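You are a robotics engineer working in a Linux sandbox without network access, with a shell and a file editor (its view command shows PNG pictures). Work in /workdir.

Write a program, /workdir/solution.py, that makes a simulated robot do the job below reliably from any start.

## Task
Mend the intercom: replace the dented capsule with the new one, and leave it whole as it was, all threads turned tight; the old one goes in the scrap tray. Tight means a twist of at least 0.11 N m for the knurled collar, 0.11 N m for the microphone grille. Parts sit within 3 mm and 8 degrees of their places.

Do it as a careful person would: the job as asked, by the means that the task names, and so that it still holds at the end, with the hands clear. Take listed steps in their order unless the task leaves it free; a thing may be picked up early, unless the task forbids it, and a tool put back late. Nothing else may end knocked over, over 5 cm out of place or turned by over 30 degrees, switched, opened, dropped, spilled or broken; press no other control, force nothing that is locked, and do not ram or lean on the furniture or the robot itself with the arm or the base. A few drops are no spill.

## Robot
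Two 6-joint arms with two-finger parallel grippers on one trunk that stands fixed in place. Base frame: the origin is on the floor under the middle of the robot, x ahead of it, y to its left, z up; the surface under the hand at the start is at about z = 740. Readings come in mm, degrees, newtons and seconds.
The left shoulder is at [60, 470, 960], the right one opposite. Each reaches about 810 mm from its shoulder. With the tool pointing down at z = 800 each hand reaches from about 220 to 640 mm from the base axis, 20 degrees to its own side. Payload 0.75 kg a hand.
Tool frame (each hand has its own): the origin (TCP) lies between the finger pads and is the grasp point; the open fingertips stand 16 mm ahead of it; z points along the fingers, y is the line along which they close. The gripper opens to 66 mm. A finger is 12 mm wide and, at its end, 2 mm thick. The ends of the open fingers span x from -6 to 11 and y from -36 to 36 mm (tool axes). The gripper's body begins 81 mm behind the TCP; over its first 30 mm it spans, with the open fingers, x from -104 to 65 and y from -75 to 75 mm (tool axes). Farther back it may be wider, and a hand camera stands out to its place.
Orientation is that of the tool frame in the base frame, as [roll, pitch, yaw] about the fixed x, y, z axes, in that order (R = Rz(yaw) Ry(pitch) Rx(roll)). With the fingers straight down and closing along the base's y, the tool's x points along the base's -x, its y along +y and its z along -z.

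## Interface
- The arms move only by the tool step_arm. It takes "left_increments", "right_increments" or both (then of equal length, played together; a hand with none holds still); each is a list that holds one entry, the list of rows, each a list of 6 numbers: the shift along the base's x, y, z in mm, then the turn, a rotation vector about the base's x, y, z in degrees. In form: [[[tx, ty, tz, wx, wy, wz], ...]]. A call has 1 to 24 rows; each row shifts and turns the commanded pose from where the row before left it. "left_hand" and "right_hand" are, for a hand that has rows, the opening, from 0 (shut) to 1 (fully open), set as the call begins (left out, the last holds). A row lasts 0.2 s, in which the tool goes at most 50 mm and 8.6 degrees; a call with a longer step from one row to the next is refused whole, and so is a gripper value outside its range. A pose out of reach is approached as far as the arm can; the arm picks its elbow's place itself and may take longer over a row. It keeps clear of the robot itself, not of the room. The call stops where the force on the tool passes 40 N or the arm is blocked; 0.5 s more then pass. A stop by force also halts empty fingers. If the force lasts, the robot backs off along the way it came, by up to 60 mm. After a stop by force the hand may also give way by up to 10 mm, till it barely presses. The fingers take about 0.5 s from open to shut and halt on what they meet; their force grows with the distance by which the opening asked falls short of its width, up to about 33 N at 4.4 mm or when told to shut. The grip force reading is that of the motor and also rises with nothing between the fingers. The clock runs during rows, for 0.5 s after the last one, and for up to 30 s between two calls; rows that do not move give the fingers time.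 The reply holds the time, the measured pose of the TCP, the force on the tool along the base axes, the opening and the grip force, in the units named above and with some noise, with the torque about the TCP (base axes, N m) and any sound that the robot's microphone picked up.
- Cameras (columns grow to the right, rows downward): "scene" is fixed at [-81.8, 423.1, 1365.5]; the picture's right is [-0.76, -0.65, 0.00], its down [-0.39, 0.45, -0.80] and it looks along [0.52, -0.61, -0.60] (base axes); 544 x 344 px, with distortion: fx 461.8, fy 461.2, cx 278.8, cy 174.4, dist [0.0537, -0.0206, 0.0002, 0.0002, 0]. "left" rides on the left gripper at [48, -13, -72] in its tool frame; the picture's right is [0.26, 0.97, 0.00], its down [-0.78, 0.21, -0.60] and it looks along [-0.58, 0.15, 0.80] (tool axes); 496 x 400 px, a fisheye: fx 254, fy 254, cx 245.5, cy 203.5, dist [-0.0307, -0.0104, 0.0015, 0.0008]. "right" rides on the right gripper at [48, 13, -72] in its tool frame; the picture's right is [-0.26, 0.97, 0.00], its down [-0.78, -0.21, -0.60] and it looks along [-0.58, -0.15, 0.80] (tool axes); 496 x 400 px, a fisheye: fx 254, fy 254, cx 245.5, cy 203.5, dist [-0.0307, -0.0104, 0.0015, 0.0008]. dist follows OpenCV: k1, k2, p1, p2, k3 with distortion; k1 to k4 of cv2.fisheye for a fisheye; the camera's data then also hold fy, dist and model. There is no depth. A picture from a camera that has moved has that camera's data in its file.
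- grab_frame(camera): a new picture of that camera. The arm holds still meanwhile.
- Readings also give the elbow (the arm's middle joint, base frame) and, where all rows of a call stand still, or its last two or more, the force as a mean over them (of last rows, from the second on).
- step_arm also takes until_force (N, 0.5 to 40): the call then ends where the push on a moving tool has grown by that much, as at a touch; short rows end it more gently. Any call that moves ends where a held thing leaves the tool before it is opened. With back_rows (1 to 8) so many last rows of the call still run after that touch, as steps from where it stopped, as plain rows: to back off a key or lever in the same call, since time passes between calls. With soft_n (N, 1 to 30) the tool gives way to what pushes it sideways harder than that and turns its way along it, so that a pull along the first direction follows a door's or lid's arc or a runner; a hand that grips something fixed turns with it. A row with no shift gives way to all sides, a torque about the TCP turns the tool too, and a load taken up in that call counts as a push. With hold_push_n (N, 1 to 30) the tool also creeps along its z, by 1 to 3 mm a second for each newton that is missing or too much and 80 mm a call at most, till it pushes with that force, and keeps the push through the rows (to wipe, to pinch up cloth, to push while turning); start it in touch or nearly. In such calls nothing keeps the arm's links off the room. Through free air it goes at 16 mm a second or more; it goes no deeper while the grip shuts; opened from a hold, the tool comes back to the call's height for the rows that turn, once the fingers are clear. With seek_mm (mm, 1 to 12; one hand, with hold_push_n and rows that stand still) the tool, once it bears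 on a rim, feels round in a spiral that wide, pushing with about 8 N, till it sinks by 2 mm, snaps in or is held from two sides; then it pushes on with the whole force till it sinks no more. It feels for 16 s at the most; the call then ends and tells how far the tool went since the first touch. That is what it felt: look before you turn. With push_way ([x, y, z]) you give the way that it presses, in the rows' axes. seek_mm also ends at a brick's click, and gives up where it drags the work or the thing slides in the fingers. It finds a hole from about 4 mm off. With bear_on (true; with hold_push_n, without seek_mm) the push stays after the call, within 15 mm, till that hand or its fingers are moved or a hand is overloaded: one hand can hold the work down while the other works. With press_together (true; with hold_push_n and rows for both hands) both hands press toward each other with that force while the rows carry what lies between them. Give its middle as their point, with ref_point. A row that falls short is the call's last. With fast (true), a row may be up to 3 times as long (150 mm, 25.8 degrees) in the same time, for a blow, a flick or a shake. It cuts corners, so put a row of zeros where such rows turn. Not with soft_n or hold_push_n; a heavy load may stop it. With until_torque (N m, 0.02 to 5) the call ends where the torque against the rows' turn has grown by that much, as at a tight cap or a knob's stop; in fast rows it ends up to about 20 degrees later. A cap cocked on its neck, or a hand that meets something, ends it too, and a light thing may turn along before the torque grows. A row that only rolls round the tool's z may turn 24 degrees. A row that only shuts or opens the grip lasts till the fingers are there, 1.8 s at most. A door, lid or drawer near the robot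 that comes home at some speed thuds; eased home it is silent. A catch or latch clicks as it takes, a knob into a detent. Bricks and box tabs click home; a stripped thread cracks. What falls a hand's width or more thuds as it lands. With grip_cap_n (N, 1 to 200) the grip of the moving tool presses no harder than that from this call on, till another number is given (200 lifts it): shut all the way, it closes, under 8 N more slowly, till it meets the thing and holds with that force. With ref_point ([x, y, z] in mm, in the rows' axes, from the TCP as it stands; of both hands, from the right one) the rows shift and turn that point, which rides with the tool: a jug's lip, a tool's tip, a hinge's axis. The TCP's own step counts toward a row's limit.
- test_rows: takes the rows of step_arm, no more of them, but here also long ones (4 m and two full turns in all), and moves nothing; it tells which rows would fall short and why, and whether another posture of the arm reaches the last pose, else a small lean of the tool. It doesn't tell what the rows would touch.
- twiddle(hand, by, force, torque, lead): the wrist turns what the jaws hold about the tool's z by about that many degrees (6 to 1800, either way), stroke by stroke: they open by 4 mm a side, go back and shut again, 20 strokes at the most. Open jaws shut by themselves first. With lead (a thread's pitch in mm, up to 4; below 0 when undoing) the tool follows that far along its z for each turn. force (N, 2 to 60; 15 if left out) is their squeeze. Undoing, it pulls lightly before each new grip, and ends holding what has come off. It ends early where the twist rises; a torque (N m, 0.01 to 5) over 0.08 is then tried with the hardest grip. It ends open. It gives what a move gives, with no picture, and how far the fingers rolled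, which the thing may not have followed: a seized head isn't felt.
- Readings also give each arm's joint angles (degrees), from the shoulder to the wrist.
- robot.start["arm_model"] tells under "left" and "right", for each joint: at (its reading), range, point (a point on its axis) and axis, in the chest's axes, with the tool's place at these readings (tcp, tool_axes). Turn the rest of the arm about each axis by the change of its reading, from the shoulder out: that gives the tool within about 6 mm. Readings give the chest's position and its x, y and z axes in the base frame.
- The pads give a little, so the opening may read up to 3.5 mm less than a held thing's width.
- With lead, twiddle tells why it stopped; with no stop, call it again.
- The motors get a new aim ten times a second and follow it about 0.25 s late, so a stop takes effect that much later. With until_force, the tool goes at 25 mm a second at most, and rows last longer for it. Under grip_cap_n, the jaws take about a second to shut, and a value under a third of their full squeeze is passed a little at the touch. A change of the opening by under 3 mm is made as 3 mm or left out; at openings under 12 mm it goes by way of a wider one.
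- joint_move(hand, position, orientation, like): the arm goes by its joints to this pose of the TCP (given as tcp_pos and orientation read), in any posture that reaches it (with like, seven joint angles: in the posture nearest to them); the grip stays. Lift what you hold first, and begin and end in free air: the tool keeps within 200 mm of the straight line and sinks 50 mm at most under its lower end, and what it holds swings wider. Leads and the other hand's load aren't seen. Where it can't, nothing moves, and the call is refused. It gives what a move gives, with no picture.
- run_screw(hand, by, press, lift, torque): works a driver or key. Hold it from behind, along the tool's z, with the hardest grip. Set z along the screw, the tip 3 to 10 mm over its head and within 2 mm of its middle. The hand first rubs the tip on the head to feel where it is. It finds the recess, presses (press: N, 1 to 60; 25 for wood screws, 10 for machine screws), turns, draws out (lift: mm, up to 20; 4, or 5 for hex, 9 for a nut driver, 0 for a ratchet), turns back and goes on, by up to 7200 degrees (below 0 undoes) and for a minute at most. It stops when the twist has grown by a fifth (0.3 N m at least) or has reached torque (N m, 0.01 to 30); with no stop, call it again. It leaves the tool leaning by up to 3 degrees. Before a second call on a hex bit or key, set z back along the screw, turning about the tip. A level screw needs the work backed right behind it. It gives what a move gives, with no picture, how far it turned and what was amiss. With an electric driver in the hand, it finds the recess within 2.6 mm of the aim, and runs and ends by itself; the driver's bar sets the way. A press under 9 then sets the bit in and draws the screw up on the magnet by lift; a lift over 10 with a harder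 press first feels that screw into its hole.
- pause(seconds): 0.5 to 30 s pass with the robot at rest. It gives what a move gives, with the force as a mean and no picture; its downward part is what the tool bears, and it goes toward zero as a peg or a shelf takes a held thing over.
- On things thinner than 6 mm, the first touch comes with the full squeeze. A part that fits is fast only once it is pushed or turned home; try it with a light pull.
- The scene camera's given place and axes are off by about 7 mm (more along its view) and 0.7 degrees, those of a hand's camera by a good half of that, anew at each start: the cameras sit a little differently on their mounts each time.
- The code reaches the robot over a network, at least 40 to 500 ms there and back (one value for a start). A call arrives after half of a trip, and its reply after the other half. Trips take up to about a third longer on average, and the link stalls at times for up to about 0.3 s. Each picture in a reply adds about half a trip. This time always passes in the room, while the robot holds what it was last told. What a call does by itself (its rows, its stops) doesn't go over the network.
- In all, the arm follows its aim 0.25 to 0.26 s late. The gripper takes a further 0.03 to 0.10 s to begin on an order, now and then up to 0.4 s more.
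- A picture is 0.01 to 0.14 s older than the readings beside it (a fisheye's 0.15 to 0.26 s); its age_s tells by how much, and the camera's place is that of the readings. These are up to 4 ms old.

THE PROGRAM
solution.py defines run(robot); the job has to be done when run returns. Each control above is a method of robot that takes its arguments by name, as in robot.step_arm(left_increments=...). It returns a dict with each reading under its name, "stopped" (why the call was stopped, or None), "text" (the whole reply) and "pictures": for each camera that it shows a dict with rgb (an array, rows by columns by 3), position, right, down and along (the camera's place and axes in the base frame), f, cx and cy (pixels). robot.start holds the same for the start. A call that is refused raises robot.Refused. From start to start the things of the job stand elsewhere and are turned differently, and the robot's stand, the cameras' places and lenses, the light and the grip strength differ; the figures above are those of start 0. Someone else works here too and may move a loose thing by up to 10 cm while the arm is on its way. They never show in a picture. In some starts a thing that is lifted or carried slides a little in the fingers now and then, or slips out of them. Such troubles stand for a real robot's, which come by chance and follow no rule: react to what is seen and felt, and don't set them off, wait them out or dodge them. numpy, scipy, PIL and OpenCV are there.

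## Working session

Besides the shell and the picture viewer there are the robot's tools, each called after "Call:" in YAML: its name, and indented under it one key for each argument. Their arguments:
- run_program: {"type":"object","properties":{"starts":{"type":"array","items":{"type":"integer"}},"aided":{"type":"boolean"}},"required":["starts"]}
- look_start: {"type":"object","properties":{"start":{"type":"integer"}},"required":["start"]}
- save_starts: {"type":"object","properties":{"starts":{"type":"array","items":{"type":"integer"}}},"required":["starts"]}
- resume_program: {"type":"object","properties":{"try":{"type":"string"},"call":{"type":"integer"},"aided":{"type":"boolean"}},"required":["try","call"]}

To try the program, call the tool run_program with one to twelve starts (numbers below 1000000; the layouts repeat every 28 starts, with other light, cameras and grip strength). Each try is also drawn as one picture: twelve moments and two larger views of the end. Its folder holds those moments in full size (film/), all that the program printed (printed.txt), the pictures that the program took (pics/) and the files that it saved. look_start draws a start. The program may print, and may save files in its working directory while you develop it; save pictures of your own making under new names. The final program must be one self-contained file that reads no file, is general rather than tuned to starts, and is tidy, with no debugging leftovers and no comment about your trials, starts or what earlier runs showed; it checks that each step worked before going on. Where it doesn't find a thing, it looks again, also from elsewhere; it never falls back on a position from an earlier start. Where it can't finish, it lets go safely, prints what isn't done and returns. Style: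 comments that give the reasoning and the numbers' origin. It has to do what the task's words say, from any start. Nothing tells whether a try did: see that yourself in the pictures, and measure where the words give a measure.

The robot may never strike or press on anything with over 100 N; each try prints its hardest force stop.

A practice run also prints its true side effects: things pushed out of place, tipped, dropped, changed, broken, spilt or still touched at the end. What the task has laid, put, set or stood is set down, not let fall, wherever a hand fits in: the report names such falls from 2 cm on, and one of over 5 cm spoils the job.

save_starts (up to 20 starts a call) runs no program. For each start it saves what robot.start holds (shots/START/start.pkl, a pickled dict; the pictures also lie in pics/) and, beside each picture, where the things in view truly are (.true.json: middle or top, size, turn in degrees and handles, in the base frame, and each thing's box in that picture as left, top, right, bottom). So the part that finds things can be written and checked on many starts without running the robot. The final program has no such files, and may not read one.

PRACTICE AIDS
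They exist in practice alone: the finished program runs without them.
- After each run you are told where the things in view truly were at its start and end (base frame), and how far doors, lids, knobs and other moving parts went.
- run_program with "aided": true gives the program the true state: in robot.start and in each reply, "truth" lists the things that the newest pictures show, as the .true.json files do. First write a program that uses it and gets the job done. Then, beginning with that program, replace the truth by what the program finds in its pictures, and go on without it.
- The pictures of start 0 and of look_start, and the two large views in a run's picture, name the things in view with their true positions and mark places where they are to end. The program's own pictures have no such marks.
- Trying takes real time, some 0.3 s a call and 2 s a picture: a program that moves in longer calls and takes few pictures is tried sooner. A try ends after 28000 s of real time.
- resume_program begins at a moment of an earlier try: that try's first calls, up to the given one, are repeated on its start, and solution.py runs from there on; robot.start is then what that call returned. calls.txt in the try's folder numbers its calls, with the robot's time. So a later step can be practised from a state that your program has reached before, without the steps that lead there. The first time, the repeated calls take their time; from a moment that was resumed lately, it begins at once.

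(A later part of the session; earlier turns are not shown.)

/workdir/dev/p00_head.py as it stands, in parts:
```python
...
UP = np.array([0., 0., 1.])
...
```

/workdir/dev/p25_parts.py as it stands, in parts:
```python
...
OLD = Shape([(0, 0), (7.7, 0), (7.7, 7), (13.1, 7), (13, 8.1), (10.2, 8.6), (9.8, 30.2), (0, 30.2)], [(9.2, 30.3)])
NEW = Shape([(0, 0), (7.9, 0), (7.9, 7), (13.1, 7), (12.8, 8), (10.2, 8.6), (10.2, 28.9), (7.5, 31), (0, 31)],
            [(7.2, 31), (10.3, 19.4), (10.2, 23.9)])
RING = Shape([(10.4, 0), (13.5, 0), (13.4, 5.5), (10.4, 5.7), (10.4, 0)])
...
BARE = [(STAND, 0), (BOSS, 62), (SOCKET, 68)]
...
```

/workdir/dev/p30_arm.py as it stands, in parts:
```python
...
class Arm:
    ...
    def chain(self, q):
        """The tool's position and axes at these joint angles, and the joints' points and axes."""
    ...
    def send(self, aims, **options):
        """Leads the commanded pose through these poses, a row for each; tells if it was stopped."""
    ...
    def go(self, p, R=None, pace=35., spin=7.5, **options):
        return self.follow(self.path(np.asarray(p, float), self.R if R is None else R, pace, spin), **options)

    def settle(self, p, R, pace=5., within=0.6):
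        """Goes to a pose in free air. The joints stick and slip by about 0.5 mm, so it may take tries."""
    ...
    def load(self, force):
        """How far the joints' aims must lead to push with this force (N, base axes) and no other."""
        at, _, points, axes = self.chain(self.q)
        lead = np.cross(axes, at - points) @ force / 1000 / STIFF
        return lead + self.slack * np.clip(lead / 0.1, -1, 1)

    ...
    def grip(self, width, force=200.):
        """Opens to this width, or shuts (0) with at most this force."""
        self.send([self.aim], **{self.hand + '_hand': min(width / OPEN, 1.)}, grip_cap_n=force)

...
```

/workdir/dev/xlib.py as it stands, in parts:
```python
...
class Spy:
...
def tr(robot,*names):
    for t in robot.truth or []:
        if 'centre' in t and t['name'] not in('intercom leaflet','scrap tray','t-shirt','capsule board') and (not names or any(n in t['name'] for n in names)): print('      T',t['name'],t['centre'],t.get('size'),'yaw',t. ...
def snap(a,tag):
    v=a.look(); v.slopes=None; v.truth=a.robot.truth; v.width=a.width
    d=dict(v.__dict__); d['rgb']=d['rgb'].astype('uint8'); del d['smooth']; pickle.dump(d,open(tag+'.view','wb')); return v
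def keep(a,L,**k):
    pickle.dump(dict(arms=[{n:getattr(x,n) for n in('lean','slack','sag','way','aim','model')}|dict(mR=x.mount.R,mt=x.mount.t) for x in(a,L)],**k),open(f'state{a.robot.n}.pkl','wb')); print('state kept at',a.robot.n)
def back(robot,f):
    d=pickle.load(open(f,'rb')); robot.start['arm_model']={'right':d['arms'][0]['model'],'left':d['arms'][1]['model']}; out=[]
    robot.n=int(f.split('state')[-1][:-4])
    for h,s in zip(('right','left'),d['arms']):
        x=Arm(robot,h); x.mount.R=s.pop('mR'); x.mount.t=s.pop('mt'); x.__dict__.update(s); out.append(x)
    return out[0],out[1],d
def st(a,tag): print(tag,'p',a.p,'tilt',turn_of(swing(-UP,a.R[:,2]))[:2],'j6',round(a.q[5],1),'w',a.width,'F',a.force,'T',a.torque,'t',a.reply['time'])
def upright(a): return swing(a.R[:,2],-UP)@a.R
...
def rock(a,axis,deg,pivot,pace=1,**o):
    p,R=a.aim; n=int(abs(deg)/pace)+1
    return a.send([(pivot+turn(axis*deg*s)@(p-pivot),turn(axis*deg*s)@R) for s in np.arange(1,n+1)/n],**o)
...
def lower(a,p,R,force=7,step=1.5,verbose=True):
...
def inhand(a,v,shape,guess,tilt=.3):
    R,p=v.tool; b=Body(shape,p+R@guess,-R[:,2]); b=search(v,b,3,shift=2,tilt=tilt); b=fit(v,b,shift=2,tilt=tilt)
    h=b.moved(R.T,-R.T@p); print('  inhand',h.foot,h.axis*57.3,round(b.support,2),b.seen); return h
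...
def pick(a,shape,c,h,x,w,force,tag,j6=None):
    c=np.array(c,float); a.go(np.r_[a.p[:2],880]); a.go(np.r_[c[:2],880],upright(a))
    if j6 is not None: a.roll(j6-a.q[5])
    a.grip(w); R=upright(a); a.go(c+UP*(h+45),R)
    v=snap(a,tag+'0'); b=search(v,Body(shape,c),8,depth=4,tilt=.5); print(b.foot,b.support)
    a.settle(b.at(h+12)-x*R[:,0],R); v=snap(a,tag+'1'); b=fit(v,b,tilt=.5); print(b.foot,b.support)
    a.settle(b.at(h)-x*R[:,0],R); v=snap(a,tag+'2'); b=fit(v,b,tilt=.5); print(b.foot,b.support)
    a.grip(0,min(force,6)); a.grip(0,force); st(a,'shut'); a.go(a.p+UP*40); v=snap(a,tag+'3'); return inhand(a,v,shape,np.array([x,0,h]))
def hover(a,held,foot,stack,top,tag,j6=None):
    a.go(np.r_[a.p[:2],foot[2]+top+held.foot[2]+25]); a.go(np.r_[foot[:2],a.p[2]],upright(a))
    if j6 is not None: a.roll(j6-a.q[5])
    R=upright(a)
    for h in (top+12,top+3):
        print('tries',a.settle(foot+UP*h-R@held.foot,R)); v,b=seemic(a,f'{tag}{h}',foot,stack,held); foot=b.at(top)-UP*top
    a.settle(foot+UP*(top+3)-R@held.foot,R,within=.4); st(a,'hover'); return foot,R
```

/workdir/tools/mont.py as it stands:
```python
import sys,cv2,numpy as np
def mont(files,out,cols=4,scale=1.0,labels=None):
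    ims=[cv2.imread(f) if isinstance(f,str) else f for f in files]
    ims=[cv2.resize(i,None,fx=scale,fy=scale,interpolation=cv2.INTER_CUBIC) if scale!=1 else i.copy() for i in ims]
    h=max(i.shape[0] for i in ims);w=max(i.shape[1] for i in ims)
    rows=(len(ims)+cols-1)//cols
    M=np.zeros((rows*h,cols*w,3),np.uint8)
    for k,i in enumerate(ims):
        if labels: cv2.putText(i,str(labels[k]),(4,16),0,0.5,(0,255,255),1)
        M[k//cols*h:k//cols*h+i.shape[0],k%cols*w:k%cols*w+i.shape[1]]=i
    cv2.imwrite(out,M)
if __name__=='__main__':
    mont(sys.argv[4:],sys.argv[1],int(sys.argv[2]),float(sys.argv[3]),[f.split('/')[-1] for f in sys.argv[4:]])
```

```bash
cd /workdir; for f in x3 x4 x5 x6 x7 x8 x9; do echo "#### $f"; cat dev/$f.py; done; cat tools/mk.py tools/lib.py tools/t6.py tools/t10.py tools/pr.sh
```

```text
#### x3
def run(robot):
    robot=Spy(robot)
    L=Arm(robot,'left'); a=Arm(robot,'right')
    for x in (L,a): print('mount',x.mount.calibrate([(robot.start['pictures'][x.hand],66.)]))
    L.sync(); L.go([250,330,1050],DOWN)
    a.sync()
    m=np.array([t for t in robot.start['truth'] if t['name']=='intercom microphone'][0]['centre'],float); m[2]=740
    a.go(m+UP*200,DOWN); a.measure_slack(); print(a.slack,a.sag)
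    mic=Body([(STAND,0),(GRILLE,62)],m)
    for h,rad in ((200,25),(160,8),(150,3)):
        print('tries',a.settle(mic.at(h),upright(a))); v=snap(a,f'a{h}')
        mic=search(v,mic,rad,depth=rad/2); mic=fit(v,mic); print(mic.foot,mic.axis*57.3,mic.support)
        E=swing(mic.axis,UP); a.lean=E@a.lean; mic=Body(mic.stack,v.tool[1]+E@(mic.foot-v.tool[1]))
    a.roll(160-a.q[5]); R=upright(a)
    print('tries',a.settle(mic.at(98),R)); st(a,'at'); keep(a,L,foot=mic.foot)
    for k in range(4):
        v=snap(a,f'b{k}'); b=fit(v,Body(STAND,mic.foot),others=[Body(GRILLE,mic.at(62))]); g=fit(v,Body(GRILLE,mic.at(62)))
        print('base',b.foot,b.axis*57.3,b.support,'grille',g.foot,g.axis*57.3,g.support); tr(robot,'mic')
        a.grip(0); st(a,'shut')
        for i in range(8 if k in(0,2) else 1):
            a.roll(-40 if k in(0,2) else -320,rise=.11 if k in(0,2) else .9); st(a,' roll')
        a.grip(60); a.roll(160-a.q[5]); st(a,'back')
    v=snap(a,'b4'); tr(robot); keep(a,L,foot=mic.foot)
#### x4
def lag(a): return a.joints_for(*a.aim,a.q)-a.q
def run(robot):
    robot=Spy(robot); a,L,d=back(robot,'/workdir/runs/016_start0/state64.pkl'); foot=d['foot']
    a.grip(0); st(a,'shut'); snap(a,'g0')
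    a.go(a.p+UP*8,pace=2,relax=False,learn=0); st(a,'up'); snap(a,'g1'); tr(robot,'mic')
    a.go(a.p+UP*55,pace=6); st(a,'up'); snap(a,'g2'); tr(robot,'mic','filter')
    a.go([300,-190,905],DOWN); a.go([300,-190,790],DOWN); print('sag',a.sag); snap(a,'g3'); tr(robot,'grille')
    print(a.touch(-UP*25)); st(a,'down'); snap(a,'g4'); tr(robot,'grille')
    a.grip(66); st(a,'open'); a.go(a.p+UP*110,learn=1); print('sag',a.sag); snap(a,'g5'); tr(robot,'grille')
    orbit(a,foot+UP*90,'f',75,rolls=(0,150))
    R=upright(a); a.settle(foot+UP*135,R); snap(a,'f8')
    a.settle(foot+UP*108,R); snap(a,'f9'); keep(a,L,foot=foot)
    for w in (38,35,32):
        a.grip(w); st(a,f'w{w}'); print(a.reply['right_finger_force'])
    a.grip(0,3); st(a,'cap3'); snap(a,'f10'); tr(robot,'filter')
    a.go(a.p+UP*6,pace=2,relax=False,learn=0); st(a,'up'); snap(a,'f11'); tr(robot,'filter','intercom')
    a.go(a.p+UP*30,pace=4); st(a,'up'); snap(a,'f12'); tr(robot,'filter','intercom')
    a.go([240,-110,885],DOWN); a.go([240,-110,775],DOWN); print('sag',a.sag); snap(a,'f13'); tr(robot,'filter')
    print(a.touch(-UP*20,3)); st(a,'down'); snap(a,'f14'); tr(robot,'filter')
    a.grip(66); a.go(a.p+UP*120,learn=1); print('sag',a.sag)
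    orbit(a,foot+UP*82,'c',70,rolls=(0,150)); tr(robot); keep(a,L,foot=foot)
#### x5
FOOT=Shape(STAND.profile,STAND.marks[:2],plain=range(7,13))
def run(robot):
    robot=Spy(robot); a,L,d=back(robot,'/workdir/runs/018_start0/state161.pkl'); foot=d['foot']
    a.sync(); a.sag=np.array([0,-1,-.5,0,0,0.]); a.go(foot+UP*135,upright(a)); a.roll(160-a.q[5]); R=upright(a)
    a.settle(foot+UP*125,R); v=snap(a,'h0'); b=fit(v,Body(FOOT,foot),tilt=.01); print(b.foot,b.support); foot=b.foot
    a.settle(foot+UP*88,R); st(a,'at'); keep(a,L,foot=foot)
    for k in range(6):
        v=snap(a,f'i{k}'); b=fit(v,Body(FOOT,foot),tilt=.01); print(b.foot,b.support); tr(robot,'inter','collar','dent')
        a.grip(0); st(a,'shut')
        a.roll(-320,rise=.7 if k<3 else 0); st(a,' roll')
        a.grip(45); a.roll(160-a.q[5]); st(a,'back')
    snap(a,'i6'); tr(robot,'inter','collar','dent'); keep(a,L,foot=foot)
    a.grip(0); st(a,'shut'); snap(a,'j0')
    a.go(a.p+UP*6,pace=2,relax=False,learn=0); st(a,'up'); snap(a,'j1'); tr(robot,'inter','collar','dent','ring')
    a.go(a.p+UP*40,pace=4); st(a,'up'); snap(a,'j2'); tr(robot,'inter','collar','dent','ring')
    a.go([365,-150,880],DOWN); a.go([365,-150,772],DOWN); print('sag',a.sag); snap(a,'j3'); tr(robot,'collar')
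    print(a.touch(-UP*20,3)); st(a,'down'); snap(a,'j4'); tr(robot,'collar')
    a.grip(60); a.go(a.p+UP*120,learn=1); print('sag',a.sag)
    orbit(a,foot+UP*80,'k',60,angs=(0,20,35,50,62)); tr(robot); keep(a,L,foot=foot)
#### x6
FOOT=Shape(STAND.profile,STAND.marks[:2],plain=range(7,13))
def run(robot):
    robot=Spy(robot); a,L,d=back(robot,'/workdir/runs/019_start0/state230.pkl'); foot=d['foot']
    R=upright(a); X=R[:,0]
    a.settle(foot+UP*125-3.5*X,R); v=snap(a,'h0'); b=fit(v,Body(FOOT,foot),tilt=.01); print(b.foot,b.support); foot=b.foot
    a.grip(40); a.settle(foot+UP*95.5-3.5*X,R); st(a,'at'); keep(a,L,foot=foot); snap(a,'h1')
    a.grip(0,3); st(a,'shut'); print(a.reply['right_finger_force']); snap(a,'j0'); tr(robot,'inter','dent','ring')
    a.go(a.p+UP*5,pace=2,relax=False,learn=0); st(a,'up'); snap(a,'j1'); tr(robot,'inter','dent','ring')
    a.go(a.p+UP*35,pace=4); st(a,'up'); snap(a,'j2'); tr(robot,'inter','dent','ring')
    a.go([430,-130,880],DOWN); a.go([430,-130,770],DOWN); print('sag',a.sag); snap(a,'j3'); tr(robot,'ring')
    print(a.touch(-UP*20,3)); st(a,'down'); snap(a,'j4'); tr(robot,'ring')
    a.grip(50); a.go(a.p+UP*30,learn=1); snap(a,'j5'); a.go(a.p+UP*90,learn=1); print('sag',a.sag)
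    orbit(a,foot+UP*80,'k',60,angs=(0,20,35,50,62)); tr(robot)
    R=upright(a); X=R[:,0]
    a.settle(foot+UP*125-2*X,R); v=snap(a,'h2'); b=fit(v,Body(FOOT,foot),tilt=.01); print(b.foot,b.support); foot=b.foot
    a.grip(40); a.settle(foot+UP*100-2*X,R); st(a,'at'); keep(a,L,foot=foot); snap(a,'h3')
    a.grip(0,15); st(a,'shut'); snap(a,'l0')
    a.go(a.p+UP*5,pace=2,relax=False,learn=0); st(a,'up'); snap(a,'l1'); tr(robot,'inter','dent')
    a.go(a.p+UP*25,pace=4); st(a,'up'); snap(a,'l2'); tr(robot,'inter','dent')
    a.go([440,-60,870],DOWN); a.go([440,-60,782],DOWN); print('sag',a.sag); snap(a,'l3'); tr(robot,'dent')
    print(a.touch(-UP*20,3)); st(a,'down'); snap(a,'l4'); tr(robot,'dent')
    a.grip(50); a.go(a.p+UP*30,learn=1); snap(a,'l5'); a.go(a.p+UP*90,learn=1); tr(robot,'dent')
    orbit(a,foot+UP*72,'m',50,angs=(0,20,35,50,62)); 
    orbit(a,np.array([436,-287,762.]),'n',70,angs=(0,20,35,48)); tr(robot); keep(a,L,foot=foot)
#### x7
def lag(a): return a.joints_for(*a.aim,a.q)-a.q
def run(robot):
    robot=Spy(robot); a,L,d=back(robot,'/workdir/runs/020_start0/state281.pkl'); foot=d['foot']
    a.settle(foot+UP*98,upright(a))
    a.grip(0); st(a,'shut'); snap(a,'l0'); tr(robot,'inter','dent'); print('lag',lag(a))
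    a.send([a.aim]*8,hold_push_n=12); st(a,'push'); print('lag',lag(a))
    for k in range(8):
        a.roll(-10,pace=3,hold_push_n=12); st(a,f'roll{k}'); snap(a,'l1'); tr(robot,'inter','dent'); print('lag',lag(a))
        if 'pop' in a.reply['text']: break
    a.aim=a.p.copy(),a.aim[1]
    a.go(a.p+UP*5,pace=2,relax=False,learn=0); st(a,'up'); snap(a,'l1'); tr(robot,'inter','dent')
    a.go(a.p+UP*25,pace=4); st(a,'up'); snap(a,'l2'); tr(robot,'inter','dent'); print('sag',a.sag)
    if [t for t in robot.truth if 'inter' in t['name'] and 'micro' in t['name']][0]['centre'][2]>780: return
    a.go([440,-50,870],DOWN); a.go([440,-50,782],DOWN); print('sag',a.sag); snap(a,'l3'); tr(robot,'dent')
    print(a.touch(-UP*20,4)); st(a,'down'); snap(a,'l4'); tr(robot,'dent')
    a.grip(50); a.go(a.p+UP*30,learn=1); snap(a,'l5'); a.go(a.p+UP*90,learn=1); tr(robot,'dent')
    orbit(a,foot+UP*72,'m',50,angs=(0,20,35,50,62)); 
    orbit(a,np.array([436,-287,762.]),'n',70,angs=(0,20,35,48)); tr(robot); keep(a,L,foot=foot)
#### x8
FOOT=Shape(STAND.profile,STAND.marks[:2],plain=range(7,13))
def run(robot):
    robot=Spy(robot); a,L,d=back(robot,'/workdir/runs/020_start0/state281.pkl'); foot=d['foot']
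    a.settle(foot+UP*94-2*a.R[:,0],upright(a))
    a.grip(0); st(a,'shut'); snap(a,'l0'); tr(robot,'inter','dent')
    X=a.R[:,0].copy(); piv=a.aim[0]-UP*18; now=0
    for k,deg in enumerate([3,-3,3,-3,3,-3,3,-3,4,-4,4,-4,5,-5,6,-6]):
        rock(a,X,deg-now,piv,2); now=deg; st(a,f'rock{k} {deg}'); pop='pop' in a.reply['text']
        if pop: break
    rock(a,X,-now,piv); st(a,'up'); snap(a,'l1'); tr(robot,'inter','dent')
    a.go(a.p+UP*5,pace=2,relax=False,learn=0); st(a,'up'); snap(a,'l1'); tr(robot,'inter','dent')
    a.go(a.p+UP*25,pace=4); st(a,'up'); snap(a,'l2'); tr(robot,'inter','dent'); print('sag',a.sag)
    a.go([440,-50,870],DOWN); a.go([440,-50,775],DOWN); print('sag',a.sag); snap(a,'l3'); tr(robot,'dent')
    print(a.touch(-UP*20,4)); st(a,'down'); snap(a,'l4'); tr(robot,'dent')
    a.grip(50); a.go(a.p+UP*30,learn=1); snap(a,'l5'); a.go(a.p+UP*90,learn=1); tr(robot,'dent'); a.grip(66); a.sync()
    orbit(a,foot+UP*72,'m',50,angs=(0,20,35,50,62),rolls=(0,120)); 
    orbit(a,np.array([436,-287,762.]),'n',60,angs=(0,20,35,48)); tr(robot); keep(a,L,foot=foot)
#### x9
def run(robot):
    robot=Spy(robot); a,L,d=back(robot,'/workdir/runs/030_start0/state422.pkl'); foot=d['foot']
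    c=np.array([423.6,-132.8,739]); R=upright(a); g=np.array([4,11.3,18.5])
    a.go(a.p+UP*15); a.grip(13); a.settle(c+UP*9-R@g,R); a.settle(c-R@g,R); st(a,'at'); v=snap(a,'a0'); inhand(a,v,RING,g)
    a.grip(0,6); st(a,'shut'); v=snap(a,'a1'); inhand(a,v,RING,g,3); tr(robot,'ring')
    a.go(a.p+UP*40); st(a,'up'); v=snap(a,'a2'); held=inhand(a,v,RING,g,3); tr(robot,'ring')
    if held.support<.6: return
    foot,R=hover(a,held,foot,BARE+[(NEW,69)],100,'b'); keep(a,L,foot=foot,held=held.foot); v=snap(a,'c0'); inhand(a,v,RING,held.foot,3); tr(robot,'ring','inter')
    print(lower(a,foot+UP*94-R@held.foot,R,step=1.,force=2)); v=snap(a,f'c1'); inhand(a,v,RING,held.foot,6); tr(robot,'ring')
    a.grip(12); snap(a,'c2'); tr(robot,'ring'); a.go(a.p+UP*30); snap(a,'c3'); tr(robot,'ring','inter'); keep(a,L,foot=foot)
import sys,glob
s=''.join(open(f).read() for f in sorted(glob.glob('/workdir/dev/p[0-9][0-9]_*.py')))
for f in sys.argv[1:]: s+='\n'+open('/workdir/dev/'+f+'.py').read()
compile(s,'s','exec'); open('/workdir/solution.py','w').write(s)
import sys,pickle,glob,json,os; sys.path.insert(0,'/workdir/tools')
from mont import mont
import numpy as np
def source(upto='p99'):
    s=''.join(open(f).read() for f in sorted(glob.glob('/workdir/dev/p[0-9][0-9]_*.py')) if os.path.basename(f)<upto+'z')
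    if '@@FINGERS@@' in s: s=s.replace('@@FINGERS@@',str(np.round(pickle.load(open('/workdir/tools/fing.pkl','rb'))[0],2).tolist()))
    return s
exec(compile(source(),'solution','exec'))
np.set_printoptions(precision=2,suppress=True,linewidth=160)
def rpy(o): return Rotation.from_euler('xyz',o,degrees=True).as_matrix()
def ld(f): return pickle.load(open(f if f.endswith('.pkl') else f+'.pkl','rb'))
def mount_of(start,h):
    m=Mount(h); d=ld(f'/workdir/shots/{start}/start'); m.q=m.calibrate([(d['pictures'][h],66.)]); return m
def view_of(f,m,h='right'):
    d=ld(f); return m.view(d['pictures'][h],d[h+'_gripper_width'],rpy(d[h+'_orientation']),np.array(d[h+'_tcp_pos'])),d
def overlay(view,bodies,s=3,half=70,centre=None,gamma=.7,others=(),dots=True):
    bodies=bodies if isinstance(bodies,(list,tuple)) else [bodies]
    im=(255*(view.rgb[:,:,::-1]/255.)**gamma).astype('uint8'); im[view.hidden]=im[view.hidden]*.6+np.array([60,0,0])
    U=[b.outline(view,[o for o in list(bodies)+list(others) if o is not b],4)[1] for b in bodies]
    A=np.concatenate(U) if U else np.zeros((0,2))
    c=np.round(centre if centre is not None else (A.min(0)+A.max(0))/2 if len(A) else (248,200)).astype(int)
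    im=cv2.copyMakeBorder(im,300,300,300,300,0)[c[1]-half+300:c[1]+half+300,c[0]-half+300:c[0]+half+300]
    im=cv2.resize(im,None,fx=s,fy=s,interpolation=cv2.INTER_CUBIC)
    if dots:
      for u,col in zip(U,[(0,255,0),(255,0,255),(255,255,0)]*3):
        for p in u: cv2.circle(im,tuple(np.round(((p-c+half+.5)*s-.5)*8).astype(int)),5,col,-1,cv2.LINE_AA,3)
    return im
def lv(f):
    d=pickle.load(open(f if f.endswith('.view') else f+'.view','rb')); v=View.__new__(View); v.__dict__.update(d)
    v.rgb=v.rgb.astype(np.float32); v.smooth=cv2.GaussianBlur(v.rgb,(0,0),0.6); return v
class FakeRobot:
    def __init__(s,n): s.start=ld(f'/workdir/shots/{n}/start')
from lib import *
import sys
def crops(run,tags,c,half=60,s=4,cols=4,bodies=(),gamma=.6):
    ims=[]
    for t in tags:
        v=lv(f'/workdir/runs/{run}/{t}'); ims.append(overlay(v,list(bodies),s,half,centre=v.project(np.array(c,float)),gamma=gamma))
    if os.path.exists('/workdir/pics/m1.png'): os.remove('/workdir/pics/m1.png')
    mont(ims,'/workdir/pics/m1.png',cols,labels=tags)
if __name__=='__main__':
    crops(sys.argv[1],sys.argv[2].split(','),eval(sys.argv[3]),*[int(x) for x in sys.argv[4:]])
from lib import *
import sys
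run=glob.glob('/workdir/runs/'+sys.argv[1]+'*')[0]; tags=sys.argv[2].split(','); half,s,cols=[int(x) for x in sys.argv[3:6]]; dz=float(sys.argv[6]) if len(sys.argv)>6 else 12
ims=[]
if os.path.exists("/workdir/pics/m1.png"): os.remove("/workdir/pics/m1.png")
for t in tags:
    v=lv(f'{run}/{t}'); v.hidden[:]=False; ims.append(overlay(v,[],s,half,centre=v.project(v.tool[1]+v.tool[0][:,2]*dz),gamma=.6))
if os.path.exists('/workdir/pics/m1.png'): os.remove('/workdir/pics/m1.png')
mont(ims,'/workdir/pics/m1.png',cols,labels=tags)
cut -c1-${2:-190} /workdir/runs/$1*/printed.txt | sed 's/intercom microphone/mic/; s/\[112.0, 112.0, 76.0\]//; s/\[26.0, 26.0, 31.0\]//; s/\.0\([],]\)/\1/g'
```

View /workdir/start0/pics/000_scene.png

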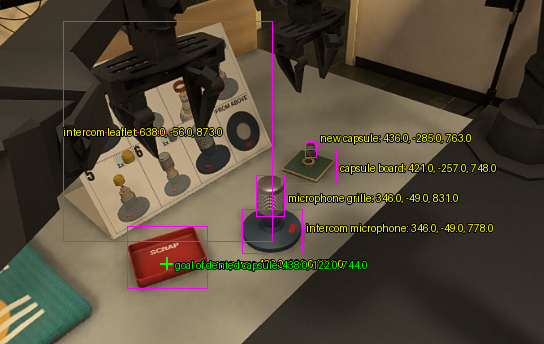

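```bash
cd /workdir; python3 tools/t10.py 034 a0,a1,a2 60 4 3; tools/pr.sh 034 150 | head -40; ls runs/034_start0 runs/034_start0/film
```

```text
at p [ 432.5 -141.4  758.1] tilt [ 0.   -0.02] j6 14.6 w 13.2 F [-1.5 -0.9  0.1] T [ 0.07 -0.01  0.01] t 669.2
  inhand [ 4.51 11.77 18.84] [  0.03  -0.03 -57.3 ] 0.97 121
shut p [ 432.6 -141.2  758.2] tilt [0.09 0.02] j6 14.4 w 2.4 F [-0.68 -0.82 -0.27] T [0.   0.02 0.  ] t 670.7
  inhand [ 2.8   7.56 17.81] [  0.34  -0.03 -57.3 ] 0.19 75
      T shock ring [424, -129, 744] [26, 26, 6] yaw -122.0 tilt 0 [740, 747]
up p [ 432.1 -140.8  797.6] tilt [0.04 0.11] j6 14.5 w 2.4 F [-0.8 -0.7 -1. ] T [ 0.14 -0.16  0.01] t 672.5
  inhand [ 2.61  5.82 18.  ] [ -0.19  -0.61 -57.3 ] 0.2 75
      T shock ring [424, -129, 783] [26, 26, 6] yaw -123.0 tilt 0 [780, 786]
Traceback (most recent call last):
  File "solution.py", line 734, in run
    if held.support<.6: return
       ^^^^^^^^^^^^
AttributeError: 'Body' object has no attribute 'support'
runs/034_start0:
a0.view
a1.view
a2.view
calls.txt
film
film.png
pics
printed.txt
solution.py

runs/034_start0/film:
00_658s.png
01_658s.png
02_658s.png
03_658s.png
04_658s.png
05_658s.png
06_673s.png
07_673s.png
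08_673s.png
09_673s.png
10_673s.png
11_673s.png
```

View /workdir/pics/m1.png

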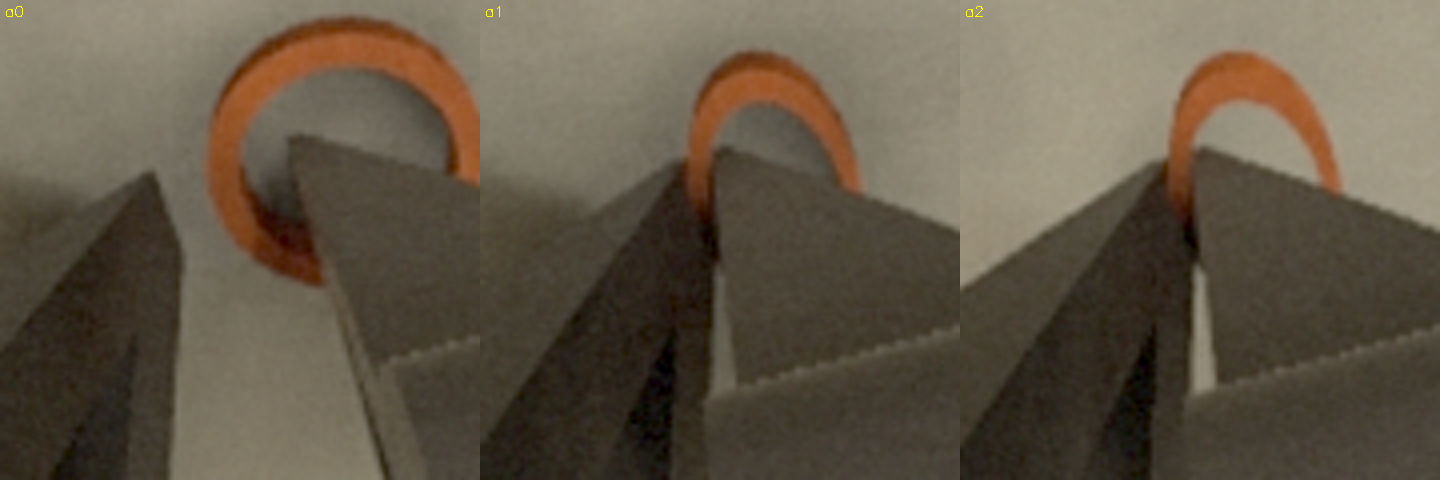

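```bash
cd /workdir; cat > dev/x9.py <<'E'
def run(robot):
    robot=Spy(robot); a,L,d=back(robot,'/workdir/runs/030_start0/state422.pkl'); foot=d['foot']
    c=np.array([423.6,-132.8,739]); R=upright(a); g=np.array([4,11.3,18.5])
    a.go(a.p+UP*15); a.grip(13); a.settle(c+UP*9-R@g,R); a.settle(c-R@g,R); st(a,'at'); v=snap(a,'a0'); held=inhand(a,v,RING,g)
    held.foot[1]=11.9
    a.grip(0,3); st(a,'shut'); v=snap(a,'a1'); tr(robot,'ring')
    a.go(a.p+UP*40); st(a,'up'); v=snap(a,'a2'); tr(robot,'ring')
    foot,R=hover(a,held,foot,BARE+[(NEW,69)],100,'b'); keep(a,L,foot=foot,held=held.foot); v=snap(a,'c0'); tr(robot,'ring','inter')
    print(lower(a,foot+UP*97.5-R@held.foot,R,step=1.,force=2)); v=snap(a,f'c1'); tr(robot,'ring')
    a.grip(12); snap(a,'c2'); tr(robot,'ring'); a.go(a.p+UP*30); snap(a,'c3'); tr(robot,'ring','inter'); keep(a,L,foot=foot)
E
python3 tools/mk.py xlib x9
```

```text
(no output)
```

Call:
resume_program:
  try: "030_start0"
  call: 422
  aided: true

```text
start 0: the program ran to its end; ended at 709 s after 42 calls; force stops 0; side effects: none; picture: runs/035_start0/film.png
truly, at the start (base frame, mm): intercom microphone middle [346.0, -49.0, 778.0], turned -62.0 degrees; new capsule middle [436.0, -285.0, 763.0], turned -135.0 degrees; microphone grille middle [346.0, -49.0, 831.0], turned -62.0 degrees; scrap tray top [438.0, 122.0, 744.0], turned -115.0 degrees; capsule board middle [421.0, -257.0, 748.0], turned -81.0 degrees; scrap tray middle [438.0, 122.0, 751.0], turned -115.0 degrees; intercom leaflet middle [638.0, -56.0, 873.0], turned -92.0 degrees
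truly, at the end (base frame, mm): intercom microphone middle [346.0, -49.0, 778.0], turned -61.0 degrees; shock ring middle [349.0, -52.0, 838.0], turned -122.0 degrees; pop filter middle [235.0, -107.0, 751.0], turned -116.0 degrees; new capsule middle [346.0, -49.0, 825.0], turned -140.0 degrees; knurled collar middle [364.0, -146.0, 750.0], turned 159.0 degrees; microphone grille middle [300.0, -189.0, 768.0], turned -118.0 degrees; dented capsule middle [434.0, -51.0, 755.0], turned -110.0 degrees; scrap tray top [438.0, 122.0, 744.0], turned -115.0 degrees; scrap tray middle [438.0, 122.0, 751.0], turned -115.0 degrees; capsule board middle [421.0, -256.0, 748.0], turned -81.0 degrees; intercom leaflet middle [638.0, -56.0, 873.0], turned -92.0 degrees
at p [ 431.9 -141.9  757. ] tilt [-0.08  0.16] j6 14.7 w 13.2 F [-1.3 -1.   0. ] T [-0.01  0.    0.01] t 669.2
  inhand [ 3.62 11.94 17.89] [  0.03  -0.02 -57.3 ] 0.97 116
shut p [ 432.  -141.8  757.1] tilt [-0.08  0.16] j6 14.7 w 2.5 F [-0.86 -0.71 -0.03] T [ 0.01  0.02 -0.03] t 670.6
      T shock ring [423.0, -130.0, 743.0] [26.0, 26.0, 6.0] yaw -119.0 tilt 1 [740.0, 747.0]
up p [ 431.5 -141.3  796.8] tilt [0.  0.2] j6 14.7 w 2.5 F [ 0.  -0.4 -1. ] T [ 0.13 -0.13  0.  ] t 672.5
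      T shock ring [424.0, -130.0, 783.0] [26.0, 26.0, 6.0] yaw -119.0 tilt 1 [780.0, 786.0]
tries 2
  mic [346.9  -52.16 814.64] [ 0.36 -0.07 57.3 ] 0.87 514
tries 5
  mic [347.26 -52.31 814.66] [ 0.33 -0.09 57.3 ] 0.87 500
hover p [356.2 -61.8 859.8] tilt [ 0.   -0.02] j6 27.4 w 2.4 F [ 1.12  1.14 -0.34] T [-0.16  0.07 -0.01] t 698.7
state kept at 452
      T intercom microphone [346.0, -49.0, 778.0] [112.0, 112.0, 76.0] yaw -61.0 tilt 0 [740.0, 816.0]
      T shock ring [348.0, -50.0, 847.0] [26.0, 26.0, 6.0] yaw -120.0 tilt 1 [844.0, 850.0]
   low z 858.8 miss [ 0.55  0.17 -0.1 ] F [-3.3 -2.7  1. ] N -0.1 lag [ 0.05  0.81 -0.01 -0.19 -0.02 -0.01]
   low z 857.8 miss [-0.25  0.87 -0.3 ] F [-1.8 -0.1  1.9] N -0.3 lag [-0.05  0.75  0.41 -0.08 -0.08 -0.2 ]
   low z 856.8 miss [-0.75  0.67 -0.1 ] F [1.6 1.9 2.8] N -0.1 lag [-0.07  0.79  0.37 -0.13 -0.17 -0.2 ]
   low z 855.8 miss [-0.65  0.57  0.  ] F [ 1.1 -0.1  3.1] N 0.0 lag [-0.05  0.8   0.37 -0.13 -0.18 -0.18]
   low z 854.8 miss [-0.65  0.57  0.8 ] F [ 0.8 -0.3  3.9] N 0.7 lag [-0.05  0.86  0.43 -0.13 -0.29 -0.18]
   low z 854.0 miss [-0.35  0.57  1.06] F [0.9 0.8 5. ] N 1.0 lag [-0.02  0.85  0.51 -0.12 -0.36 -0.16]
1.0565906148962085
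      T shock ring [348.0, -49.0, 843.0] [26.0, 26.0, 6.0] yaw -121.0 tilt 2 [839.0, 847.0]
      T shock ring [349.0, -51.0, 839.0] [26.0, 26.0, 6.0] yaw -121.0 tilt 37 [828.0, 851.0]
      T intercom microphone [346.0, -49.0, 778.0] [112.0, 112.0, 76.0] yaw -61.0 tilt 0 [740.0, 816.0]
      T shock ring [349.0, -52.0, 838.0] [26.0, 26.0, 6.0] yaw -122.0 tilt 44 [826.0, 851.0]
state kept at 464
```

```bash
cd /workdir; python3 tools/t10.py 035 a1,b103,c0,c1,c2,c3 70 3 3 18
```

```text
(no output)
```

View /workdir/pics/m1.png

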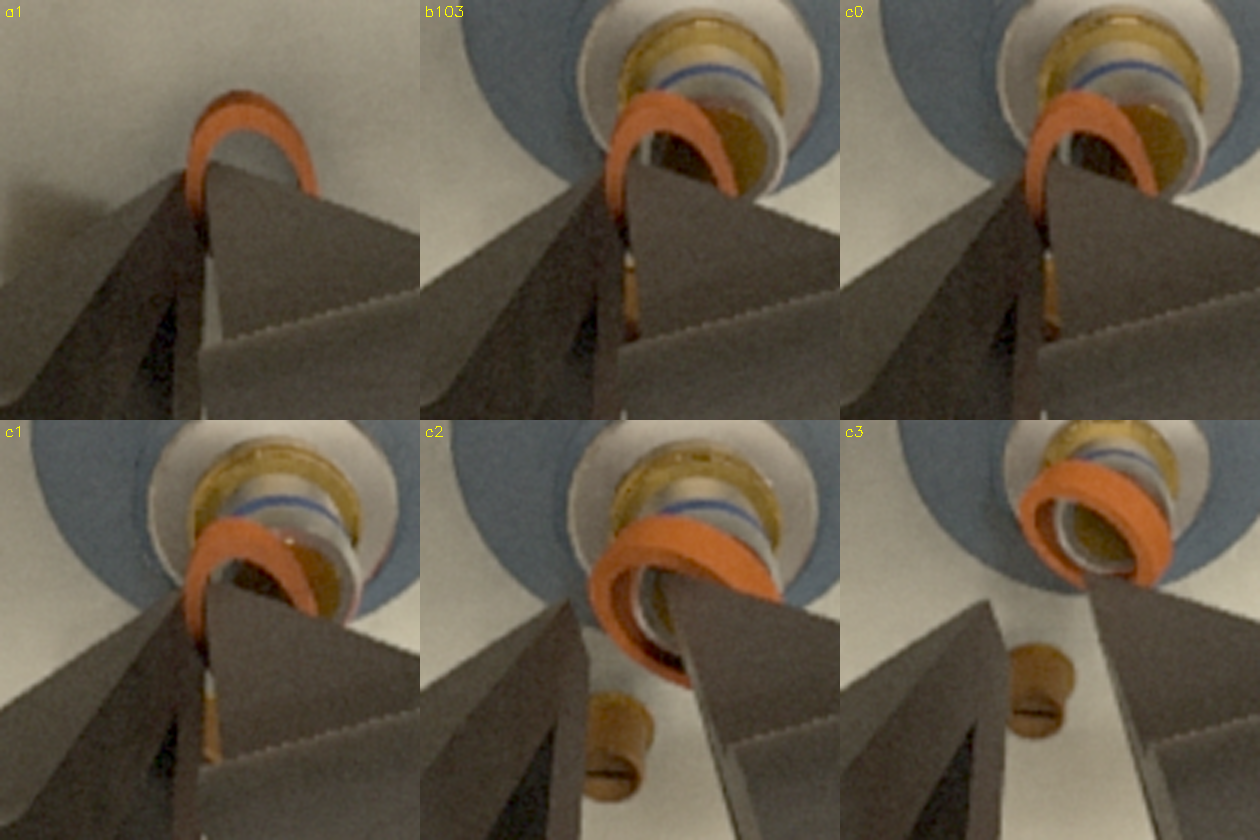

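```bash
cd /workdir
cat >> dev/xlib.py <<'E'
def press(a,f,n=5):
    q0=a.q.copy(); return a.send([a.chain(q0+a.sag+a.load(-UP*f))[:2]]*n)
def park(a,held,spot,tag,z=739.):
    a.go(np.r_[a.p[:2],max(a.p[2],890)]); R=upright(a); a.go(np.r_[spot,890],R); R=upright(a); goal=np.r_[spot,z]-R@held.foot
    a.settle(goal+UP*6,R,within=1); print(lower(a,goal-UP*4,R,force=2.5)); st(a,'down'); snap(a,tag)
E
cat > dev/x10.py <<'E'
def run(robot):
    robot=Spy(robot); a,L,d=back(robot,'/workdir/runs/020_start0/state236.pkl'); foot=d['foot']
    R=upright(a); a.settle(foot+UP*101.5-4*R[:,0],R)
    a.grip(0); st(a,'shut'); snap(a,'l0'); tr(robot,'inter','dent')
    X=a.R[:,0].copy(); piv=a.aim[0]-UP*26; now=0
    for k,deg in enumerate([3,-3,3,-3,3,-3,3,-3,4,-4,4,-4,5,-5,6,-6]):
        rock(a,X,deg-now,piv,2); now=deg; st(a,f'rock{k} {deg}'); pop='pop' in a.reply['text']
        if pop: break
    rock(a,X,-now,piv); st(a,'up'); snap(a,'l1'); tr(robot,'inter','dent')
    a.go(a.p+UP*5,pace=2,relax=False,learn=0); st(a,'up'); snap(a,'l1'); tr(robot,'inter','dent')
    a.go(a.p+UP*25,pace=4); st(a,'up'); v=snap(a,'l2'); tr(robot,'inter','dent','ring'); print('sag',a.sag)
    held=inhand(a,v,[(OLD,0),(RING,9)],np.array([4,0,32.]))
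    park(a,held,[430,-60],'l4'); tr(robot,'dent','ring')
    a.grip(45); a.go(a.p+UP*30); snap(a,'l5'); tr(robot,'dent','ring')
    held=pick(a,NEW,[438,-286,747],26,3,45,200,'n')
    foot,R=hover(a,held,foot,BARE,76,'h'); print(lower(a,foot+UP*66-R@held.foot,R,force=3))
    for f in (10,14,18,22,26):
        press(a,f); st(a,f'press{f}')
        if 'snap' in a.reply['text']: break
    press(a,0); a.grip(45); a.go(a.p+UP*40); snap(a,'p'); tr(robot,'inter','new'); keep(a,L,foot=foot)
E
python3 tools/mk.py xlib x10
```

```text
(no output)
```

Call:
resume_program:
  try: "020_start0"
  call: 236
  aided: true

```text
start 0: the program ran to its end; ended at 513 s after 83 calls; force stops 0; side effects: none; picture: runs/036_start0/film.png
truly, at the start (base frame, mm): intercom microphone middle [346.0, -49.0, 778.0], turned -62.0 degrees; new capsule middle [436.0, -285.0, 763.0], turned -135.0 degrees; microphone grille middle [346.0, -49.0, 831.0], turned -62.0 degrees; scrap tray top [438.0, 122.0, 744.0], turned -115.0 degrees; capsule board middle [421.0, -257.0, 748.0], turned -81.0 degrees; scrap tray middle [438.0, 122.0, 751.0], turned -115.0 degrees; intercom leaflet middle [638.0, -56.0, 873.0], turned -92.0 degrees
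truly, at the end (base frame, mm): intercom microphone middle [346.0, -49.0, 778.0], turned -61.0 degrees; shock ring middle [429.0, -54.0, 752.0], turned -61.0 degrees; pop filter middle [235.0, -107.0, 751.0], turned -116.0 degrees; new capsule middle [346.0, -49.0, 825.0], turned -138.0 degrees; knurled collar middle [364.0, -146.0, 750.0], turned 159.0 degrees; microphone grille middle [300.0, -189.0, 768.0], turned -118.0 degrees; dented capsule middle [429.0, -54.0, 755.0], turned -61.0 degrees; scrap tray top [438.0, 122.0, 744.0], turned -115.0 degrees; scrap tray middle [438.0, 122.0, 751.0], turned -115.0 degrees; capsule board middle [420.0, -256.0, 748.0], turned -81.0 degrees; intercom leaflet middle [638.0, -56.0, 873.0], turned -92.0 degrees
 755.0]
      T dented capsule [429.0, -54.0, 755.0] [26.0, 26.0, 31.0] yaw -61.0 tilt 0 [740.0, 771.0]
      T shock ring [429.0, -54.0, 752.0] [26.0, 26.0, 6.0] yaw -61.0 tilt 0 [749.0, 755.0]
      T dented capsule [429.0, -54.0, 755.0] [26.0, 26.0, 31.0] yaw -61.0 tilt 0 [740.0, 771.0]
[ 438.08 -285.03  744.63] 0.7108433734939759
[ 437.73 -286.17  747.  ] 0.6946902654867256
[ 437.91 -286.1   746.74] 0.6585365853658537
shut p [ 440.1 -283.3  773.4] tilt [ 0.04 -0.25] j6 -29.8 w 18.2 F [1.32 0.72 0.13] T [-0.06  0.21 -0.06] t 463.6
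  inhand [ 3.31 -0.51 27.01] [  0.11  -0.05 -57.3 ] 0.78 132
tries 3
  mic [347.47 -52.42 814.63] [ 0.23 -0.25 57.3 ] 0.94 408
tries 1
  mic [347.5  -52.46 814.49] [ 0.1  -0.26 57.3 ] 0.93 412
hover p [349.  -49.1 843.9] tilt [-0.04 -0.19] j6 -0.5 w 18.2 F [-0.3 -2.2 -0.6] T [ 0.07 -0.1   0.01] t 492.2
   low z 842.4 miss [ 0.01  0.65 -0.2 ] F [-0.3  0.5  2.7] N -0.2 lag [-0.05  0.77  0.4   0.13 -0.06 -0.06]
   low z 840.9 miss [-0.39  0.85  0.4 ] F [0.6 1.6 3.2] N 0.4 lag [-0.1   0.83  0.41  0.13 -0.14 -0.06]
   low z 839.4 miss [-0.19  0.65  0.3 ] F [1.3 1.9 2. ] N 0.3 lag [-0.07  0.83  0.39  0.13 -0.11 -0.03]
   low z 837.9 miss [-0.09  0.75  0.3 ] F [1.1 1.4 2.5] N 0.3 lag [-0.07  0.74  0.56  0.13 -0.3  -0.03]
   low z 836.4 miss [-0.39  0.85  1.  ] F [1.  1.9 3.5] N 0.9 lag [-0.1   0.88  0.44  0.13 -0.22 -0.06]
   low z 834.9 miss [0.51 0.35 0.3 ] F [1.5 2.6 2.3] N 0.3 lag [ 0.01  0.74  0.56  0.13 -0.3  -0.05]
   low z 833.4 miss [0.41 0.25 0.3 ] F [1.2 1.5 1.8] N 0.3 lag [ 0.01  0.83  0.39  0.13 -0.12 -0.05]
   low z 831.9 miss [0.41 0.25 1.7 ] F [0.6 0.4 5.8] N 1.6 lag [ 0.01  0.95  0.46  0.13 -0.3  -0.05]
   low z 831.5 miss [0.51 0.35 2.  ] F [2.4 1.8 6.9] N 1.8 lag [ 0.01  1.02  0.4   0.13 -0.21 -0.05]
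2.000164449103295
press10 p [349.7 -49.2 833.3] tilt [ 0.1  -0.17] j6 -0.4 w 18.2 F [ 2.58  3.64 15.03] T [-0.11  0.13 -0.02] t 503.3
press14 p [349.9 -49.3 833.2] tilt [ 0.27 -0.28] j6 -0.4 w 18.2 F [ 2.69  3.84 20.1 ] T [-0.2   0.21 -0.05] t 505.0
press18 p [349.9 -49.6 833. ] tilt [ 0.15 -0.45] j6 -0.4 w 18.2 F [ 1.18  1.63 21.38] T [-0.01  0.04 -0.02] t 506.6
   >> 315 step_arm heard: snap
press22 p [350.1 -49.1 831.9] tilt [ 0.17 -0.59] j6 -0.4 w 18.2 F [ 5.07  7.86 26.59] T [-0.19  0.27  0.05] t 508.2
      T intercom microphone [346.0, -49.0, 778.0] [112.0, 112.0, 76.0] yaw -61.0 tilt 0 [740.0, 816.0]
      T new capsule [346.0, -49.0, 825.0] [26.0, 26.0, 31.0] yaw -138.0 tilt 0 [809.0, 840.0]
state kept at 319
```

```bash
cd /workdir; tools/pr.sh 036 150 | head -48; python3 tools/t10.py 036 l0,l2,l5,n3 70 3 4 18
```

```text
shut p [349.8 -48.6 839.7] tilt [ 0.11 -0.17] j6 -0.2 w 18.5 F [-0.51 -0.53 -0.11] T [ 0.02 -0.05  0.01] t 406.2
      T mic [346, -49, 778]  yaw -61.0 tilt 0 [740, 816]
      T dented capsule [346, -49, 825]  yaw -61.0 tilt 0 [809, 840]
rock0 3 p [349.3 -48.6 839.6] tilt [-1.31 -1.98] j6 2.2 w 18.6 F [-3.2 -3.8 -0.2] T [0.4  0.29 0.  ] t 407.5
   >> 245 step_arm heard: pop
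rock1 -3 p [351.1 -48.7 841.8] tilt [1.95 2.08] j6 -2.5 w 18.4 F [ 0.  -1.5 -0.7] T [ 0.03 -0.12 -0.01] t 408.9
up p [350.3 -48.2 841.9] tilt [0.54 0.26] j6 -0.6 w 18.4 F [-0.3  0.9  0.5] T [-0.05  0.08 -0.03] t 410.4
      T mic [346, -49, 778]  yaw -61.0 tilt 0 [740, 816]
      T dented capsule [346, -49, 827]  yaw -61.0 tilt 1 [811, 842]
up p [351.  -46.2 846.7] tilt [0.54 0.26] j6 -0.4 w 18.4 F [ 0.8 -0.1 -4.4] T [ 0.1  -0.15  0.01] t 412.2
      T mic [346, -49, 778]  yaw -61.0 tilt 0 [740, 816]
      T dented capsule [347, -47, 832]  yaw -61.0 tilt 1 [816, 847]
up p [351.8 -44.9 869.8] tilt [0.67 0.29] j6 -0.6 w 18.4 F [ 3.8  4.2 -1.5] T [-0.02  0.05 -0.02] t 415.3
      T mic [346, -49, 778]  yaw -61.0 tilt 0 [740, 816]
      T shock ring [348, -46, 851] [26, 26, 6] yaw -61.0 tilt 1 [848, 854]
      T dented capsule [348, -46, 855]  yaw -61.0 tilt 1 [839, 870]
sag [ 0.07 -0.99  0.33  0.15 -1.02 -0.06]
  inhand [ 5.23  0.29 31.38] [ -0.04   0.05 -57.3 ] 0.72 158
   low z 773.0 miss [-0.57  1.11  0.4 ] F [-4.1 -4.3  0.9] N 0.3 lag [-0.14  1.2  -0.95  0.02  0.64 -0.19]
   low z 771.5 miss [-1.07  1.01  0.  ] F [-2.3 -3.   1.4] N 0.0 lag [-0.18  1.09 -0.83  0.03  0.42 -0.24]
   low z 770.0 miss [-0.87  1.21  1.1 ] F [-2.7 -3.   2.9] N 0.9 lag [-0.18  1.21 -0.85  0.02  0.42 -0.23]
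   low z 768.5 miss [-0.77  1.21  2.6 ] F [-4.  -4.6  4.5] N 2.2 lag [-0.17  1.34 -0.8   0.02  0.24 -0.23]
   low z 767.0 miss [0.13 1.81 4.1 ] F [ 0.2 -0.5  7.4] N 3.5 lag [-0.17  1.5  -0.81  0.09  0.4  -0.25]
4.723551063030413
down p [433.4 -54.1 771.1] tilt [ 0.46 -0.54] j6 -7.1 w 18.4 F [ 0.2 -0.5  7.4] T [-0.21  0.22 -0.03] t 433.7
      T shock ring [429, -54, 752] [26, 26, 6] yaw -61.0 tilt 0 [749, 755]
      T dented capsule [429, -54, 755]  yaw -61.0 tilt 0 [740, 771]
      T shock ring [429, -54, 752] [26, 26, 6] yaw -61.0 tilt 0 [749, 755]
      T dented capsule [429, -54, 755]  yaw -61.0 tilt 0 [740, 771]
[ 438.08 -285.03  744.63] 0.7108433734939759
[ 437.73 -286.17  747.  ] 0.6946902654867256
[ 437.91 -286.1   746.74] 0.6585365853658537
shut p [ 440.1 -283.3  773.4] tilt [ 0.04 -0.25] j6 -29.8 w 18.2 F [1.32 0.72 0.13] T [-0.06  0.21 -0.06] t 463.6
  inhand [ 3.31 -0.51 27.01] [  0.11  -0.05 -57.3 ] 0.78 132
tries 3
  mic [347.47 -52.42 814.63] [ 0.23 -0.25 57.3 ] 0.94 408
tries 1
  mic [347.5  -52.46 814.49] [ 0.1  -0.26 57.3 ] 0.93 412
hover p [349.  -49.1 843.9] tilt [-0.04 -0.19] j6 -0.5 w 18.2 F [-0.3 -2.2 -0.6] T [ 0.07 -0.1   0.01] t 492.2
   low z 842.4 miss [ 0.01  0.65 -0.2 ] F [-0.3  0.5  2.7] N -0.2 lag [-0.05  0.77  0.4   0.13 -0.06 -0.06]
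   low z 840.9 miss [-0.39  0.85  0.4 ] F [0.6 1.6 3.2] N 0.4 lag [-0.1   0.83  0.41  0.13 -0.14 -0.06]
   low z 839.4 miss [-0.19  0.65  0.3 ] F [1.3 1.9 2. ] N 0.3 lag [-0.07  0.83  0.39  0.13 -0.11 -0.03]
   low z 837.9 miss [-0.09  0.75  0.3 ] F [1.1 1.4 2.5] N 0.3 lag [-0.07  0.74  0.56  0.13 -0.3  -0.03]
   low z 836.4 miss [-0.39  0.85  1.  ] F [1.  1.9 3.5] N 0.9 lag [-0.1   0.88  0.44  0.13 -0.22 -0.06]
   low z 834.9 miss [0.51 0.35 0.3 ] F [1.5 2.6 2.3] N 0.3 lag [ 0.01  0.74  0.56  0.13 -0.3  -0.05]
   low z 833.4 miss [0.41 0.25 0.3 ] F [1.2 1.5 1.8] N 0.3 lag [ 0.01  0.83  0.39  0.13 -0.12 -0.05]
   low z 831.9 miss [0.41 0.25 1.7 ] F [0.6 0.4 5.8] N 1.6 lag [ 0.01  0.95  0.46  0.13 -0.3  -0.05]
   low z 831.5 miss [0.51 0.35 2.  ] F [2.4 1.8 6.9] N 1.8 lag [ 0.01  1.02  0.4   0.13 -0.21 -0.05]
```

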